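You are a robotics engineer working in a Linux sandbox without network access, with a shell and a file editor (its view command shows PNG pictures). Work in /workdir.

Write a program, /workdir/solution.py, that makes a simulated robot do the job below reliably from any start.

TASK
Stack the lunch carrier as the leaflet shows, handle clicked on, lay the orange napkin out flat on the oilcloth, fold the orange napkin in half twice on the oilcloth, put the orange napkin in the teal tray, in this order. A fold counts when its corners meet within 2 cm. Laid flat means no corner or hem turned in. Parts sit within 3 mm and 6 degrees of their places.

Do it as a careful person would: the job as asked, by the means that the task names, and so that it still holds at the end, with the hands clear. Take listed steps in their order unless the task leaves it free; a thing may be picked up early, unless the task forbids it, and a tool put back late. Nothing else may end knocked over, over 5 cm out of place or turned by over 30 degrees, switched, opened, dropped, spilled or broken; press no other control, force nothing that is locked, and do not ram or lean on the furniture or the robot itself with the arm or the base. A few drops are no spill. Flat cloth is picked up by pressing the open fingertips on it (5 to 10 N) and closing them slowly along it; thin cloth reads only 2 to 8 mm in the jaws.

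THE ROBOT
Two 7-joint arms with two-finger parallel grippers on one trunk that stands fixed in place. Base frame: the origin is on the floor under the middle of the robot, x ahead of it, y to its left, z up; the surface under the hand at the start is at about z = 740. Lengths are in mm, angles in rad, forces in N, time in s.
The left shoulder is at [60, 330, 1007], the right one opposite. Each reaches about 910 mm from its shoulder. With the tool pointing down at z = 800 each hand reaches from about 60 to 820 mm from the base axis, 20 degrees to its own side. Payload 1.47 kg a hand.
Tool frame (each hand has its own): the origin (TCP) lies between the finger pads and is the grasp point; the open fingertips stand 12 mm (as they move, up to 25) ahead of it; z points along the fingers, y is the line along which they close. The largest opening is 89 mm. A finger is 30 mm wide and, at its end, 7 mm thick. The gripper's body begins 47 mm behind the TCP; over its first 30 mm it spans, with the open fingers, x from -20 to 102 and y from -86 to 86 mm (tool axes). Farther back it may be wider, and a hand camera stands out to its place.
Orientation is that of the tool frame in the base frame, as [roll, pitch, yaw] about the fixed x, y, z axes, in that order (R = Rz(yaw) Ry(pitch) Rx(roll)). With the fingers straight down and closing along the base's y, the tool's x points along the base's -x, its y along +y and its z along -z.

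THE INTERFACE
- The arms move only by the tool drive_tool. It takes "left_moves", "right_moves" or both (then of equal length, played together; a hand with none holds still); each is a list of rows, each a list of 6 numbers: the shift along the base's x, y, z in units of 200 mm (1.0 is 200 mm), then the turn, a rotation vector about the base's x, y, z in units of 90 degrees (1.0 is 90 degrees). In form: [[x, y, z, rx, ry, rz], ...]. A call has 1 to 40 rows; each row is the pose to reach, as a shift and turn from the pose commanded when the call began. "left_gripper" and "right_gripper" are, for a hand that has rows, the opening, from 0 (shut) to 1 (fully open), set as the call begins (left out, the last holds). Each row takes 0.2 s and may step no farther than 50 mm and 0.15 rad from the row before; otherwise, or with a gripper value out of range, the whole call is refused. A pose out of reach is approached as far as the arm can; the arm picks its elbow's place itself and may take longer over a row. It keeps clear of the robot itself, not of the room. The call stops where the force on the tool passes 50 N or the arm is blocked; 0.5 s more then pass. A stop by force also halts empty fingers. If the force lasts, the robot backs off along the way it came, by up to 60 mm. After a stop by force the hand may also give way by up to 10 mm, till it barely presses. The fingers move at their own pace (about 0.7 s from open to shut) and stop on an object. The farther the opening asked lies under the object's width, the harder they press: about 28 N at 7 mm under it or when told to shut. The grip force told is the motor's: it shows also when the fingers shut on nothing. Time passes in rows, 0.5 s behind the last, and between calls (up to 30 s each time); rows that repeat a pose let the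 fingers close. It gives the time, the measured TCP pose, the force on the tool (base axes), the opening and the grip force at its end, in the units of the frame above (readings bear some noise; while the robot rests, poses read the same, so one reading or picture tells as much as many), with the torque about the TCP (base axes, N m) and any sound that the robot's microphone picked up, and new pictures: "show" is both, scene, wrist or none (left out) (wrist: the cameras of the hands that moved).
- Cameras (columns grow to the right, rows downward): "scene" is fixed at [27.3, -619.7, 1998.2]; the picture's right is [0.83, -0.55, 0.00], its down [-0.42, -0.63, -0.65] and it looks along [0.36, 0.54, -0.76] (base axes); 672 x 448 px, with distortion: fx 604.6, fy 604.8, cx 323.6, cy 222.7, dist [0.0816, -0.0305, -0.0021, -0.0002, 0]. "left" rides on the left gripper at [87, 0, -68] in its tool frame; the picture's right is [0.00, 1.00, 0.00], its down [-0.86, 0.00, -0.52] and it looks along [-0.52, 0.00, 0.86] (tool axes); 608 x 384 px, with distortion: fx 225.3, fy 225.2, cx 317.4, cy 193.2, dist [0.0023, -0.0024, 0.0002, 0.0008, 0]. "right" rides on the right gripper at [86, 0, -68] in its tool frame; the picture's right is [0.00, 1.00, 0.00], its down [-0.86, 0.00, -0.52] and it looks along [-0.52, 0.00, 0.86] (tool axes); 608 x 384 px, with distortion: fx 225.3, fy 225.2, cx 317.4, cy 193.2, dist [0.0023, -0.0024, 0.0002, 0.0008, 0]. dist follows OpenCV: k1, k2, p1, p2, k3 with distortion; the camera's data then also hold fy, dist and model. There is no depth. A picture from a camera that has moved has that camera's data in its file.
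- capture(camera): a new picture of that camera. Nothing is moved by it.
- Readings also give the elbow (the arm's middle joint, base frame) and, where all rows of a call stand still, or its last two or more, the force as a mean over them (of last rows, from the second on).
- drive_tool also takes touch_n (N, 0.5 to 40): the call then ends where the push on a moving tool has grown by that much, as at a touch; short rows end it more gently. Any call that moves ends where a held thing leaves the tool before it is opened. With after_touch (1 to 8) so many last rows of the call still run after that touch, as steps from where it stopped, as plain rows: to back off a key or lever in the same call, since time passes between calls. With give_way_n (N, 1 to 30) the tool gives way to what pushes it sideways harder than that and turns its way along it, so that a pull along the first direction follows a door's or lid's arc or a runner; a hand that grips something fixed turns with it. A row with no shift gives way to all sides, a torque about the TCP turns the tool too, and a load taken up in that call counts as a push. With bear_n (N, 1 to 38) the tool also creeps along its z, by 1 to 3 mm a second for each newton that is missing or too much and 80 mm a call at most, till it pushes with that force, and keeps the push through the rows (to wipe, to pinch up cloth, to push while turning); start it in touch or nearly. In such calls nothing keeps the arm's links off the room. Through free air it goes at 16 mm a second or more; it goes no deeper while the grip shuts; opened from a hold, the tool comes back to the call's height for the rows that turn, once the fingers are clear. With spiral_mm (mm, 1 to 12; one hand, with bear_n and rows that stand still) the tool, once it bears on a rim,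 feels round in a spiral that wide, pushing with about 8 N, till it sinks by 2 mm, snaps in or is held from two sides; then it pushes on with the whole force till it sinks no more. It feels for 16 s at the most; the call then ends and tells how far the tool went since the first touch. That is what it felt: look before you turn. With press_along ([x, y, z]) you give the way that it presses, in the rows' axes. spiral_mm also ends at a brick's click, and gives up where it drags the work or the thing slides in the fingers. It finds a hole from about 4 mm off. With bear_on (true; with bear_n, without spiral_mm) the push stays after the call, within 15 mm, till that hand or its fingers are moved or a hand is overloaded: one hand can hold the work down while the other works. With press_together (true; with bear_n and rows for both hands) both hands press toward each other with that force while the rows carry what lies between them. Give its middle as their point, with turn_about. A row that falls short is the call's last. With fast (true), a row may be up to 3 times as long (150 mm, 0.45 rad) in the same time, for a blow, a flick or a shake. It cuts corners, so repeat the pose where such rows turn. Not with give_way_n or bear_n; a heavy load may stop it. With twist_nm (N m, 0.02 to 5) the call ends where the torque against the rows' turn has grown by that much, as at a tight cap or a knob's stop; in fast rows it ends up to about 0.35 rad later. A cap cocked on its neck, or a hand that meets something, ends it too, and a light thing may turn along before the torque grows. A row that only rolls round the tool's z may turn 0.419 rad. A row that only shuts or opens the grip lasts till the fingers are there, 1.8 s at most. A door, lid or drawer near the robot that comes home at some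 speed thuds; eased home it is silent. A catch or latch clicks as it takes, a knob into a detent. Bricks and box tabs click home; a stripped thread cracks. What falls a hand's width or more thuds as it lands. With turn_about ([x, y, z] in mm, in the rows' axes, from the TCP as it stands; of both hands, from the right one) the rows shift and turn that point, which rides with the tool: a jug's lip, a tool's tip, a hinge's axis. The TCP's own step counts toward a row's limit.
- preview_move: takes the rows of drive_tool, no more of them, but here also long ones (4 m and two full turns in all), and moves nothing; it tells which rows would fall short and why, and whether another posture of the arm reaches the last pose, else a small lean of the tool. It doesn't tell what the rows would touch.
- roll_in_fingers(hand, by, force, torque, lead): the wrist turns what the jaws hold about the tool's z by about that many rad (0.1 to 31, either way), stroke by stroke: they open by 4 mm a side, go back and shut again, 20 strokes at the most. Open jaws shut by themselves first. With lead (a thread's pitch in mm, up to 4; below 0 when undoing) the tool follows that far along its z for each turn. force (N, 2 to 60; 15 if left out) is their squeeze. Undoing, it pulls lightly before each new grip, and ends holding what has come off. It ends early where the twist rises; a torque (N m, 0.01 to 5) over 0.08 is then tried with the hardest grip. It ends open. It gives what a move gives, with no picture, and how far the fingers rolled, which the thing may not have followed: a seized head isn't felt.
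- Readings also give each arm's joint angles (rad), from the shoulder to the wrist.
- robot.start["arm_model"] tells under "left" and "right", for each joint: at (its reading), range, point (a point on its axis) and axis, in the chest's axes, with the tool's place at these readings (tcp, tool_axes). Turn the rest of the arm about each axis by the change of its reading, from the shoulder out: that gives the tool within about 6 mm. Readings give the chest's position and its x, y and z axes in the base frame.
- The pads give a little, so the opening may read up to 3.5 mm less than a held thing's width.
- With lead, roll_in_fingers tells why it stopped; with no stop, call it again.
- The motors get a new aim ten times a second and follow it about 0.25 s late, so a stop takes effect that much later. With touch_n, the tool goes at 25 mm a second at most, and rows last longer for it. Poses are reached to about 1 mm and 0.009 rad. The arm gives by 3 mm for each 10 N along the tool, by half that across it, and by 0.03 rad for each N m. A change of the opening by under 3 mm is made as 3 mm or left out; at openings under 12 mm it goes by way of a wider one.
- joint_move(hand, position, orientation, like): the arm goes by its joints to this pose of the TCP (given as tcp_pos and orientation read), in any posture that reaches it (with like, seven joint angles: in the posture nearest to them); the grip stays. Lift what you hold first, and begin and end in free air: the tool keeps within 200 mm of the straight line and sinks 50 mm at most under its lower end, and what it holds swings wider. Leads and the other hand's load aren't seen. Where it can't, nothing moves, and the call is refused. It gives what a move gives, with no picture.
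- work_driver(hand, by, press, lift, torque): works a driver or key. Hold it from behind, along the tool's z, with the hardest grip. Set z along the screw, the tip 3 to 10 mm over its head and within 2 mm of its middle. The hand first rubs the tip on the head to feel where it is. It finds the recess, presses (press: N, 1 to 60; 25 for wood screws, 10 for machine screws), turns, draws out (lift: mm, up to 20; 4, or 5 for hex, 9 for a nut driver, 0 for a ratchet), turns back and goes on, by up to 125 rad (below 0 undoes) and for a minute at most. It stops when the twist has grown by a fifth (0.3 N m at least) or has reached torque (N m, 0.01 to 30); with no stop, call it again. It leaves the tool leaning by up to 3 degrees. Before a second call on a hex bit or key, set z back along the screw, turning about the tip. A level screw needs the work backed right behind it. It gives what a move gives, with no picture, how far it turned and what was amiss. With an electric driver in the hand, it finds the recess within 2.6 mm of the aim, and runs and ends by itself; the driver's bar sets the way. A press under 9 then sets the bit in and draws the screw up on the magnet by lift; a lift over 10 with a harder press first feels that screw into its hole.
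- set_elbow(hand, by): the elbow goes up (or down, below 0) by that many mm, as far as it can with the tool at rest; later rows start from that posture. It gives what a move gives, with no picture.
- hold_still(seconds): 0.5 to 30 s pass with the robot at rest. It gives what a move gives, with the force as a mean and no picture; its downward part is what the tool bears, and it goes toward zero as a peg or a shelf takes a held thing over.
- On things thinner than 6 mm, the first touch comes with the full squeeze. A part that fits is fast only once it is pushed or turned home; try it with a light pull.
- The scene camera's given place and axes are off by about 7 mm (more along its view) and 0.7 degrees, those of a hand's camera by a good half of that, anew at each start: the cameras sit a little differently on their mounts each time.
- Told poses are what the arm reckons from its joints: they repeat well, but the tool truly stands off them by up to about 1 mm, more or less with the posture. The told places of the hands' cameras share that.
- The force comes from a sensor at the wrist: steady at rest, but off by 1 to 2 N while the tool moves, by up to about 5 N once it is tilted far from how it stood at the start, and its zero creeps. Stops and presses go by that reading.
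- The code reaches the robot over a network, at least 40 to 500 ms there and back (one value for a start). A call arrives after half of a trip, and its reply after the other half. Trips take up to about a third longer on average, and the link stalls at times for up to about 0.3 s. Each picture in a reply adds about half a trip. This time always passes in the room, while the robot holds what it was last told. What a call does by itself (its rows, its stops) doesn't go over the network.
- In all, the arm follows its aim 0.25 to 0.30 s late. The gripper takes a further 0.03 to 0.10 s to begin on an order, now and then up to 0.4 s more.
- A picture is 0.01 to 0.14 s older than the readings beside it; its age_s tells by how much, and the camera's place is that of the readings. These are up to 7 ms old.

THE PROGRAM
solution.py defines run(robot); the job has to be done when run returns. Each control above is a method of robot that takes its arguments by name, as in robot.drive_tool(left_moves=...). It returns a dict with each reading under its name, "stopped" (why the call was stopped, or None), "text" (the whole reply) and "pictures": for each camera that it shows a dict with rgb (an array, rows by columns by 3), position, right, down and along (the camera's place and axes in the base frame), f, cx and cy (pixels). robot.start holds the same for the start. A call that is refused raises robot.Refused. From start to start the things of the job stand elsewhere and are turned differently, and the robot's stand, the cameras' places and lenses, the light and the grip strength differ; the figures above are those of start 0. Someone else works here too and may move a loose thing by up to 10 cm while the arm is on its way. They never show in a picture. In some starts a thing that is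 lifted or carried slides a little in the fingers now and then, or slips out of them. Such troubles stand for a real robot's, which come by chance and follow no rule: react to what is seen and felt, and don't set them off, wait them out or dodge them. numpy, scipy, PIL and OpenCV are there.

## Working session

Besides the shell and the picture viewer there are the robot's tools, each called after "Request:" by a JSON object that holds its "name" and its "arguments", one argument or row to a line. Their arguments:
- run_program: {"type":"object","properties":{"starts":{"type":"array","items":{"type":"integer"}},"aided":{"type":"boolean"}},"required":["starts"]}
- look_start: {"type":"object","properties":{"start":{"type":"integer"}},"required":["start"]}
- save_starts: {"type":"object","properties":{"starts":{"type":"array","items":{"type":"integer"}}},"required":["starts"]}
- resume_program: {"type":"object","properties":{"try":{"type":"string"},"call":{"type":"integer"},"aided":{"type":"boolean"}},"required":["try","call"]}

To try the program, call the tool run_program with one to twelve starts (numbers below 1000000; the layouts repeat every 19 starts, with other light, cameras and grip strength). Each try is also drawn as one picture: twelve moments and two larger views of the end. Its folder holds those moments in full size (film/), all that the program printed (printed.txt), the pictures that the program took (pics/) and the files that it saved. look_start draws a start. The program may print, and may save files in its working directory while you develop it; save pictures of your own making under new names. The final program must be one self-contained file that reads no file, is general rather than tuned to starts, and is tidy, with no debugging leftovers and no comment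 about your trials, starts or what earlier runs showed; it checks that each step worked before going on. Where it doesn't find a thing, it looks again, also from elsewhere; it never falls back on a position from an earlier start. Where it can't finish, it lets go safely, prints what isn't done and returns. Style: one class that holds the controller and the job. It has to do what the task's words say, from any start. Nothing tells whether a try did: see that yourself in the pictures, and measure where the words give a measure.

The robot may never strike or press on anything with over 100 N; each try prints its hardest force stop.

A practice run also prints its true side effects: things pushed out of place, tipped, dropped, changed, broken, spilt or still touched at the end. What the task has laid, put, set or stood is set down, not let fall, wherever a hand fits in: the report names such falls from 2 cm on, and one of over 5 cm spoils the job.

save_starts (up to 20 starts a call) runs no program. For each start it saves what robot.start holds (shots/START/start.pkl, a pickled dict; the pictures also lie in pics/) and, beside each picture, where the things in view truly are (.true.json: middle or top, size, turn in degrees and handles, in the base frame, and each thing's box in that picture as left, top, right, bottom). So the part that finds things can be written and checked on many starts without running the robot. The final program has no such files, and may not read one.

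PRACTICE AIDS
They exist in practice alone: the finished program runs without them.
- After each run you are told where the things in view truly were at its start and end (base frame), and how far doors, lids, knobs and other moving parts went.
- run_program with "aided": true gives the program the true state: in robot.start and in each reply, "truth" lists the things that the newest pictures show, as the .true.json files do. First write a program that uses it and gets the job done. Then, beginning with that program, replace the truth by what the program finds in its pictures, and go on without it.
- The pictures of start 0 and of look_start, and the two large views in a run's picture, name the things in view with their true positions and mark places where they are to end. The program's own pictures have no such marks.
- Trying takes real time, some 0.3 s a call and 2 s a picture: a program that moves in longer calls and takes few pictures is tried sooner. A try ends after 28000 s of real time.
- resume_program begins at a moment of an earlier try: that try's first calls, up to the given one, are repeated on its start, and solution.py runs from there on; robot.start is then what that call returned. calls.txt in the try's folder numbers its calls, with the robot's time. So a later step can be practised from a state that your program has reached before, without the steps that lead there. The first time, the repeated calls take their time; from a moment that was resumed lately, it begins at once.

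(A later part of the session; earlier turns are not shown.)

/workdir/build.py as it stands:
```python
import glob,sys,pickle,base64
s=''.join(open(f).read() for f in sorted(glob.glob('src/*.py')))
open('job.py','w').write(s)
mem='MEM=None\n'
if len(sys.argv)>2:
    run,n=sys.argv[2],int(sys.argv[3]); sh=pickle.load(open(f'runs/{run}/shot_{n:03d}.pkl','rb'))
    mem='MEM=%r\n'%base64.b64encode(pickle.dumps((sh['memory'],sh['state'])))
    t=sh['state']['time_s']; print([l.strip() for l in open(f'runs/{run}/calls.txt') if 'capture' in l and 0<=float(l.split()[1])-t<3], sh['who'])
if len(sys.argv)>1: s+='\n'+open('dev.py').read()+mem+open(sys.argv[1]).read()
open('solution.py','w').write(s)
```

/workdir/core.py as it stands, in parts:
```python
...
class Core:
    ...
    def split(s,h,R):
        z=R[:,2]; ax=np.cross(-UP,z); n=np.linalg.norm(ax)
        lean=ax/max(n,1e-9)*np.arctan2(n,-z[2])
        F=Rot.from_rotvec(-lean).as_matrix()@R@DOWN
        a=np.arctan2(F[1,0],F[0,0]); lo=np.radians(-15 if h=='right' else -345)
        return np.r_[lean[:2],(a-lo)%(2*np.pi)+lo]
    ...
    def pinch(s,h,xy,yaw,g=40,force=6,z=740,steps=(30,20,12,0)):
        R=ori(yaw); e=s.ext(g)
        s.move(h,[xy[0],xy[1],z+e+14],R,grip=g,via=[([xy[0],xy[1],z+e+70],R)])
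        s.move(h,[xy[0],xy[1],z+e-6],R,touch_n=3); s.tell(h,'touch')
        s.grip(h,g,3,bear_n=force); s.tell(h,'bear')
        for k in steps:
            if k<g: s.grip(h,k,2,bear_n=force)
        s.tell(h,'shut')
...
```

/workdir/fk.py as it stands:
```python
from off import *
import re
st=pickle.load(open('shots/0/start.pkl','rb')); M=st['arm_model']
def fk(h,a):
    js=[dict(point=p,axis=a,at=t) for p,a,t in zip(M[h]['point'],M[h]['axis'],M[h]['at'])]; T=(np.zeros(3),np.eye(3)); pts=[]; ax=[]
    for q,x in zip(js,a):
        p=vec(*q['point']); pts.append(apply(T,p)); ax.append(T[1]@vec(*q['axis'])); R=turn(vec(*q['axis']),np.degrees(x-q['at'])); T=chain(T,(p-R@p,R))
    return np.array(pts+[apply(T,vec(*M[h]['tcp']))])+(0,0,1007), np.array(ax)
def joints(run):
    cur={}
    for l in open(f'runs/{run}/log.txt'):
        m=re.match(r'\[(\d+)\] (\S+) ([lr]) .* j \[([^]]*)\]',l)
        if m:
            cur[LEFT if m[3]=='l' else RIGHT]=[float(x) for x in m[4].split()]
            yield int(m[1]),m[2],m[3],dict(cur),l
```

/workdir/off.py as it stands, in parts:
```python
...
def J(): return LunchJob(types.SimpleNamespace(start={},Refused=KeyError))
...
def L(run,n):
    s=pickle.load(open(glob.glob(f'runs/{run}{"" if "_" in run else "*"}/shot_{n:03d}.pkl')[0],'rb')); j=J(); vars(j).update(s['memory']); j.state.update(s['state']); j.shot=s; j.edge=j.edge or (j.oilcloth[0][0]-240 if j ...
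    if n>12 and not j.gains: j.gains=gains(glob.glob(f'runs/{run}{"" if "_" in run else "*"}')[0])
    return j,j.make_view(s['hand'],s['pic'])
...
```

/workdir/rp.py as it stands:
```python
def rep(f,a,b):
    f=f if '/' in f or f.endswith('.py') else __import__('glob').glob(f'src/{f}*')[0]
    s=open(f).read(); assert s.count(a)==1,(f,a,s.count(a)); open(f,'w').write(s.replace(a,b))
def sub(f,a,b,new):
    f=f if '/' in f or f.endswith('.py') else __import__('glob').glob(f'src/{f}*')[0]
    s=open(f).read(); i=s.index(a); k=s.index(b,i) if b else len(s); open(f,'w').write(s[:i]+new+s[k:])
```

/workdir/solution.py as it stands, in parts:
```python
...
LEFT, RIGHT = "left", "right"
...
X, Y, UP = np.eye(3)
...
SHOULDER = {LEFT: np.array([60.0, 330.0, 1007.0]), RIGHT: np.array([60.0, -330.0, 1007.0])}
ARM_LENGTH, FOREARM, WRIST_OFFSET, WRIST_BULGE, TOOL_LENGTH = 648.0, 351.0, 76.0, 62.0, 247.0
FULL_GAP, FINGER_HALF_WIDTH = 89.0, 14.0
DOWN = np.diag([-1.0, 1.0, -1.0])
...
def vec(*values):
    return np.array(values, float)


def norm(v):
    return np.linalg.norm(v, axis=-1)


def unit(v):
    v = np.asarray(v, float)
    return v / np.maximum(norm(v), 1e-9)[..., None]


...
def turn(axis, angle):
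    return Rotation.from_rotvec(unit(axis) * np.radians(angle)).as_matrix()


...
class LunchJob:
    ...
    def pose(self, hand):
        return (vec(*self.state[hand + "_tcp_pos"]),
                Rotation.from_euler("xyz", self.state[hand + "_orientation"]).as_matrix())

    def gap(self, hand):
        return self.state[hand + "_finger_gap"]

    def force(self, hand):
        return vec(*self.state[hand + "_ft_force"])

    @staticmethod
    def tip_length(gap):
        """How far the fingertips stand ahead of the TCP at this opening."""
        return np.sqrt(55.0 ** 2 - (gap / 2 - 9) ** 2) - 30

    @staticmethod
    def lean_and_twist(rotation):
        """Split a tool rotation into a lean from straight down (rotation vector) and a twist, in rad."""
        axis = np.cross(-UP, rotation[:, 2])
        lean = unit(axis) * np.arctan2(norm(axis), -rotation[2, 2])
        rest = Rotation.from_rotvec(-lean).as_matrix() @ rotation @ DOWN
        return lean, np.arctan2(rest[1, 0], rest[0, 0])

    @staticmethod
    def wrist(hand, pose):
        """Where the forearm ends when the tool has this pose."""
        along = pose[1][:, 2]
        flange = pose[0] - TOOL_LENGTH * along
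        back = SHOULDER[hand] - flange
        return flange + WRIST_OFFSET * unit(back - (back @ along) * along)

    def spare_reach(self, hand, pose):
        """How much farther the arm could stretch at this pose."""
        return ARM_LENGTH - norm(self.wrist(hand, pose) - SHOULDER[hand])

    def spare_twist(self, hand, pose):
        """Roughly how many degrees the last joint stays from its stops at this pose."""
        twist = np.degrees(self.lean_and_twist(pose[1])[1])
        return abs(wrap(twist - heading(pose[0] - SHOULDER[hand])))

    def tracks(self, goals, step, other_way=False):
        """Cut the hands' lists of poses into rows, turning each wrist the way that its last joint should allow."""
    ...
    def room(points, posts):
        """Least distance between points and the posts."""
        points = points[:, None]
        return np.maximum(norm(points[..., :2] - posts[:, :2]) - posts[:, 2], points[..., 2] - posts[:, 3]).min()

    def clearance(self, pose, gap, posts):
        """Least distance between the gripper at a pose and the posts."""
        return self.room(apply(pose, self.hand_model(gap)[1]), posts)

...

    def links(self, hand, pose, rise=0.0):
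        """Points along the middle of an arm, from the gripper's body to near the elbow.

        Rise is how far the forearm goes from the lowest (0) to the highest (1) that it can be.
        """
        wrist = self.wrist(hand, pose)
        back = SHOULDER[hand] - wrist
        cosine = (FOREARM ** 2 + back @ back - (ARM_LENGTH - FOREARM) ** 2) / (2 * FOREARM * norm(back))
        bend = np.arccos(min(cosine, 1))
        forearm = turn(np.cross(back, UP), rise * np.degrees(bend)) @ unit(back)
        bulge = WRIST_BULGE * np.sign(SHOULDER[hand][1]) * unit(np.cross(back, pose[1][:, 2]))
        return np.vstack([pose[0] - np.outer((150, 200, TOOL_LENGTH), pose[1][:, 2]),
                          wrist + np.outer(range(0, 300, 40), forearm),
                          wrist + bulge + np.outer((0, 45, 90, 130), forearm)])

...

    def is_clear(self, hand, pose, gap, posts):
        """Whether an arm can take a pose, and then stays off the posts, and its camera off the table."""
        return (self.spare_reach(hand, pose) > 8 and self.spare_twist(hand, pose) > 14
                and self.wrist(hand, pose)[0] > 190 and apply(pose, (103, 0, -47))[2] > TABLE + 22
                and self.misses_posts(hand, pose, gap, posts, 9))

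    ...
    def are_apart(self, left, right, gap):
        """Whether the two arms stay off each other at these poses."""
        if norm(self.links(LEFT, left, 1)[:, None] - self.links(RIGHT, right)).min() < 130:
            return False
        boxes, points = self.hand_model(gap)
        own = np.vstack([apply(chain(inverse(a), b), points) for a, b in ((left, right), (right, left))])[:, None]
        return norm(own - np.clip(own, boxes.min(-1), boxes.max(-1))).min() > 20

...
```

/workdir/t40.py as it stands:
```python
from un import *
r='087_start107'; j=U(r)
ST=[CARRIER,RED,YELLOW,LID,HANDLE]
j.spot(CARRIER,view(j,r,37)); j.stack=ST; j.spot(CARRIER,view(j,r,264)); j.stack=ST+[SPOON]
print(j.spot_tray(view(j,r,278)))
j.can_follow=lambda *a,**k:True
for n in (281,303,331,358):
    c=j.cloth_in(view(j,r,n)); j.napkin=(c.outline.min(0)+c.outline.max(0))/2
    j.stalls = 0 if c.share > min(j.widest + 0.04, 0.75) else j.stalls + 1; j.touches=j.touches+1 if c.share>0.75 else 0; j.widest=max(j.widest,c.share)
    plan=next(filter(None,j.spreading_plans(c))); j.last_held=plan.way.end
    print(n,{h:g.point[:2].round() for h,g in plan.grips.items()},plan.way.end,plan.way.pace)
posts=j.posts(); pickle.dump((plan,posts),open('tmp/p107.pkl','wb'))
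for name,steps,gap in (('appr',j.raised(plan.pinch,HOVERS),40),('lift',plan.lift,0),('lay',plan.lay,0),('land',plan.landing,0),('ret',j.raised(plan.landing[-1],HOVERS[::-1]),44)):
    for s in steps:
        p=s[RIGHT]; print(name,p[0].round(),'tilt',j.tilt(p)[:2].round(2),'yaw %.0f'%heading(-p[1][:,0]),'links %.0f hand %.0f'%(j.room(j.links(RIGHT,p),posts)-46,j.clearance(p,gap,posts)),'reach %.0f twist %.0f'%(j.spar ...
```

```bash
cd /workdir; cp -r src bak/src_088; python - <<'E'
from rp import *
sub('10','''    @staticmethod
    def wrist(hand, pose):''','''    def spare_reach''','''    @staticmethod
    def wrist(hand, pose, forearm=None):
        """Where the forearm ends when the tool has this pose; unless its way is given, it points at the shoulder."""
        along = pose[1][:, 2]
        flange = pose[0] - TOOL_LENGTH * along
        back = SHOULDER[hand] - flange if forearm is None else forearm
        return flange + WRIST_OFFSET * unit(back - (back @ along) * along)

''')
sub('70','''    def links(self''','''    def is_clear''','''    @staticmethod
    def elbow_way(back, extra=0.0):
        """The way from a wrist to the elbow at its highest, and so much steeper; back leads to the shoulder."""
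        cosine = (FOREARM ** 2 + back @ back - (ARM_LENGTH - FOREARM) ** 2) / (2 * FOREARM * norm(back))
        return turn(np.cross(back, UP), np.degrees(np.arccos(min(cosine, 1))) + extra) @ unit(back)

    def links(self, hand, pose, high=False):
        """Points along the middle of an arm, from the gripper's body to near the elbow at its lowest or highest."""
        wrist = self.wrist(hand, pose)
        back = SHOULDER[hand] - wrist
        forearm = self.elbow_way(back) if high else unit(back)
        bulge = WRIST_BULGE * np.sign(SHOULDER[hand][1]) * unit(np.cross(back, pose[1][:, 2]))
        return np.vstack([pose[0] - np.outer((150, 200, TOOL_LENGTH), pose[1][:, 2]),
                          wrist + np.outer(range(0, 300, 40), forearm),
                          wrist + bulge + np.outer((0, 45, 90, 130), forearm)])

    def misses_posts(self, hand, pose, gap, posts, margin):
        """Whether an arm and its gripper stay off the posts at a pose; a high elbow swings the wrist round the tool."""
        near = posts[(norm(posts[:, :2] - pose[0][:2]) < 260) & (posts[:, 3] > pose[0][2] - 60)]
        swung = self.wrist(hand, pose, self.elbow_way(SHOULDER[hand] - self.wrist(hand, pose), FOREARM_KINK))
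        return (self.room(np.vstack([self.links(hand, pose), swung]), posts) > 46 + margin
                and (not len(near) or self.clearance(pose, gap, near) > margin))

''')
rep('70','self.links(LEFT, left, 1)','self.links(LEFT, left, True)')
rep('00','''FULL_GAP, FINGER_HALF_WIDTH =''','''# How much steeper the forearm's own axis runs than the line from the wrist to the elbow.
FOREARM_KINK = 8.0
FULL_GAP, FINGER_HALF_WIDTH =''')
E
python build.py; awk 'length>120' solution.py; grep -n "links(" solution.py
cat > t46.py <<'E'
from off import *
j=J()
plan,posts=pickle.load(open('tmp/p107.pkl','rb'))
print('107 ok?',j.misses_posts(RIGHT,plan.pinch[RIGHT],40,posts,5))
# poses really taken in 085: how many does the new check reject?
from fk import *
def pose_of(l):
    m=re.match(r'\[\d+\] \S+ [lr] \d+ \[([^]]*)\].* q (\[[^]]*\])',l); return vec(*map(float,m[1].split())),Rotation.from_rotvec(eval(m[2])).as_matrix()
for d in sorted(glob.glob('runs/085_*'))[:12]:
    r=d[5:]; n=int(sorted(glob.glob(d+'/shot_*.pkl'))[-1][-7:-4]); jj,_=L(r,n); posts=jj.posts(); out=[]; tot=0
    for t,who,h,cur,l in joints(r):
        if any(w in who for w in ('touch_down','carry','press','release','follow_steps','slide','clamp','fold_second','lay_in')):
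            H=LEFT if h=='l' else RIGHT; P=pose_of(l); tot+=1
            sw=j.wrist(H,P,j.elbow_way(SHOULDER[H]-j.wrist(H,P),FOREARM_KINK)); a=j.room(sw[None],posts)-46; b=j.room(j.links(H,P),posts)-46
            p,_=fk(H,cur[H]); tr=j.room(p[5:6],posts)-46
            if (a<9 and a<b) or tr<5: out.append(f'{h}:{who[-10:]} new {a:.0f} old {b:.0f} true {tr:.0f}')
    print(r,tot,len(out),out[:6],flush=True)
E
python t46.py
```

```text
1582:    def links(self, hand, pose, high=False):
1596:        return (self.room(np.vstack([self.links(hand, pose), swung]), posts) > 46 + margin
1622:        if norm(self.links(LEFT, left, True)[:, None] - self.links(RIGHT, right)).min() < 130:
107 ok? False
085_start72 203 0 []
085_start76 394 1 ['r:llow_steps new 8 old 8 true 4']
085_start83 237 0 []
085_start84 240 0 []
085_start85 240 0 []
085_start86 206 0 []
085_start87 343 0 []
085_start88 204 0 []
085_start89 252 0 []
085_start92 298 0 []
085_start93 174 0 []
085_start94 589 2 ['r:rub/press new 12 old 9 true 4', 'r:llow_steps new 12 old 9 true 5']
```

```bash
cd /workdir; grep -n MOST_LAYS bak/src_087/00*; cp tmp/p107.pkl tmp/p107_old.pkl; timeout 100 python t40.py | head -12; diff -r bak/src_087 src; ls -l --time-style=full-iso runs/087_*/printed.txt | awk '{print $7,$9}'
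```

```text
249:MOST_LAYS = 70
True
281 {'left': array([373., 686.])} [430.   190.87 740.  ] {'step': 145, 'fast': True}
303 {'right': array([421., 213.]), 'left': array([380., 371.])} [413.35 286.02 740.  ] {'step': 145, 'fast': True}
331 {'right': array([401., 386.]), 'left': array([646., 366.])} [395.35 297.59 740.  ] {'step': 145, 'fast': True}
358 {'right': array([372., 424.]), 'left': array([626., 437.])} [395.35 302.07 740.  ] {'step': 145, 'fast': True}
appr [ 373.  419. 1008.] tilt [ 0.08 -0.64] yaw -82 links 156 hand 187 reach 15 twist 150
appr [373. 419. 948.] tilt [ 0.08 -0.64] yaw -82 links 147 hand 156 reach 27 twist 150
appr [373. 419. 888.] tilt [ 0.08 -0.64] yaw -82 links 149 hand 156 reach 33 twist 150
appr [373. 419. 838.] tilt [ 0.08 -0.64] yaw -82 links 151 hand 153 reach 34 twist 150
appr [373. 419. 790.] tilt [ 0.08 -0.64] yaw -82 links 154 hand 153 reach 30 twist 150
lift [395. 419. 934.] tilt [ 0.09 -0.7 ] yaw -82 links 128 hand 135 reach 30 twist 148
lift [ 432.  362. 1067.] tilt [-0.04 -0.57] yaw -59 links 182 hand 185 reach 13 twist 126
diff -r bak/src_087/00_head.py src/00_head.py
23a24,25
> # How much steeper the forearm's own axis runs than the line from the wrist to the elbow.
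> FOREARM_KINK = 8.0
249c251
< MOST_LAYS = 70
---
> MOST_LAYS = 100
diff -r bak/src_087/10_motion.py src/10_motion.py
28,29c28,29
<     def wrist(hand, pose):
<         """Where the forearm ends when the tool has this pose."""
---
>     def wrist(hand, pose, forearm=None):
>         """Where the forearm ends when the tool has this pose; unless its way is given, it points at the shoulder."""
32c32
<         back = SHOULDER[hand] - flange
---
>         back = SHOULDER[hand] - flange if forearm is None else forearm
diff -r bak/src_087/40_parts.py src/40_parts.py
87c87
<         """The carrier with all that should be stacked on it so far; the socket tells which way round it stands."""
---
>         """The carrier with all that should be on it so far; at first sight, the socket tells which way it stands."""
101a102,103
>         if CARRIER in self.parts:
>             return pose
103,106c105,106
<         marks = [self.socket_mark(view, side, whole.body_height) for side in sides]
<         if CARRIER in self.parts or max(marks) > 0.25:
<             return sides[int(marks[1] > marks[0] + 0.25)]
<         return None
---
>         marks = [np.quantile(self.socket_marks(view, side), 0.3) for side in sides]
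>         return sides[np.argmax(marks)] if np.ptp(marks) > 0.5 else None
159,162c159,161
<     def socket_mark(self, view, pose, body_height):
<         """How clearly the socket's dark mouth shows where a pose of the carrier has it."""
<         hits = self.edge_hits(view, pose, shape(SOCKET.edges, body_height=body_height), 1.5)
<         return np.quantile(hits.weight, 0.3)
---
>     def socket_marks(self, view, pose):
>         """How clearly the socket's dark mouth shows, at points all round it, where a pose of the carrier has it."""
>         return self.edge_hits(view, pose, shape(SOCKET.edges, body_height=self.carrier_edges()[2]), 1.5).weight
diff -r bak/src_087/50_carrier.py src/50_carrier.py
314a315,320
>     def insert_spoon(self):
>         """Lower the spoon from over the socket; returns whether it is seen to have gone in."""
>         if self.lower(LEFT, self.spoon_seat(SOCKET_HEIGHT + 3), self.spoon_seat(0)) > 10:
>             self.feel_in(LEFT, self.spoon_seat(0), 5)
>         return self.height_over(LEFT, self.spoon_seat(0)) < 15 and self.spoon_is_in()
> 
316c322
<         """Stand the spoon in the socket on the carrier's side, bowl up."""
---
>         """Stand the spoon in the socket, bowl up; if no socket shows under it, try the carrier's other side."""
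330,333c336,340
<             self.track(CARRIER, self.look(LEFT), 0.45)
<             if self.lower(LEFT, self.spoon_seat(SOCKET_HEIGHT + 3), self.spoon_seat(0)) > 10:
<                 self.feel_in(LEFT, self.spoon_seat(0), 5)
<             if self.height_over(LEFT, self.spoon_seat(0)) < 15 and self.spoon_is_in():
---
>             view = self.look(LEFT)
>             self.track(CARRIER, view, 0.45)
>             if self.socket_marks(view, self.parts[CARRIER]).mean() < 0.35:
>                 self.parts[CARRIER] = self.seat(0, 180)
>             elif self.insert_spoon():
diff -r bak/src_087/60_cloth.py src/60_cloth.py
169c169
<         return bool(sheet) and sheet.flaw < 5.6
---
>         return bool(sheet) and sheet.flaw < 6
diff -r bak/src_087/70_handling.py src/70_handling.py
10,11c10,14
<     def links(self, hand, pose, rise=0.0):
<         """Points along the middle of an arm, from the gripper's body to near the elbow.
---
>     @staticmethod
>     def elbow_way(back, extra=0.0):
>         """The way from a wrist to the elbow at its highest, and so much steeper; back leads to the shoulder."""
>         cosine = (FOREARM ** 2 + back @ back - (ARM_LENGTH - FOREARM) ** 2) / (2 * FOREARM * norm(back))
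>         return turn(np.cross(back, UP), np.degrees(np.arccos(min(cosine, 1))) + extra) @ unit(back)
13,14c16,17
<         Rise is how far the forearm goes from the lowest (0) to the highest (1) that it can be.
<         """
---
>     def links(self, hand, pose, high=False):
>         """Points along the middle of an arm, from the gripper's body to near the elbow at its lowest or highest."""
17,19c20
<         cosine = (FOREARM ** 2 + back @ back - (ARM_LENGTH - FOREARM) ** 2) / (2 * FOREARM * norm(back))
<         bend = np.arccos(min(cosine, 1))
<         forearm = turn(np.cross(back, UP), rise * np.degrees(bend)) @ unit(back)
---
>         forearm = self.elbow_way(back) if high else unit(back)
26c27
<         """Whether an arm and its gripper stay off the posts at a pose."""
---
>         """Whether an arm and its gripper stay off the posts at a pose; a high elbow swings the wrist round the tool."""
28c29,30
<         return (self.room(self.links(hand, pose), posts) > 46 + margin
---
>         swung = self.wrist(hand, pose, self.elbow_way(SHOULDER[hand] - self.wrist(hand, pose), FOREARM_KINK))
>         return (self.room(np.vstack([self.links(hand, pose), swung]), posts) > 46 + margin
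54c56
<         if norm(self.links(LEFT, left, 1)[:, None] - self.links(RIGHT, right)).min() < 130:
---
>         if norm(self.links(LEFT, left, True)[:, None] - self.links(RIGHT, right)).min() < 130:
09:49:23.398745325 runs/087_start102/printed.txt
09:33:14.382704454 runs/087_start103/printed.txt
09:34:35.842707889 runs/087_start104/printed.txt
09:27:32.866690049 runs/087_start105/printed.txt
09:22:43.586677848 runs/087_start106/printed.txt
09:23:17.050679259 runs/087_start107/printed.txt
09:21:03.390673621 runs/087_start108/printed.txt
09:18:32.898667274 runs/087_start109/printed.txt
09:24:22.490682019 runs/087_start110/printed.txt
10:11:17.646800758 runs/087_start111/printed.txt
11:20:04.730974831 runs/087_start112/printed.txt
09:26:55.014688452 runs/087_start113/printed.txt
```

```bash
cd /workdir; sed -i 's/^MOST_LAYS = 100/MOST_LAYS = 80/' src/00*; python build.py; python -m pyflakes solution.py 2>&1 | head; python -c "import solution"; awk 'length>120' solution.py; grep -n "DEV\|open(\|pickle\|truth" solution.py; tail -5 solution.py; cp -r src bak/src_089
```

```text
python3.13: No module named pyflakes
            self.attempt(lambda: self.park(hand))


def run(robot):
    LunchJob(robot).run()
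```

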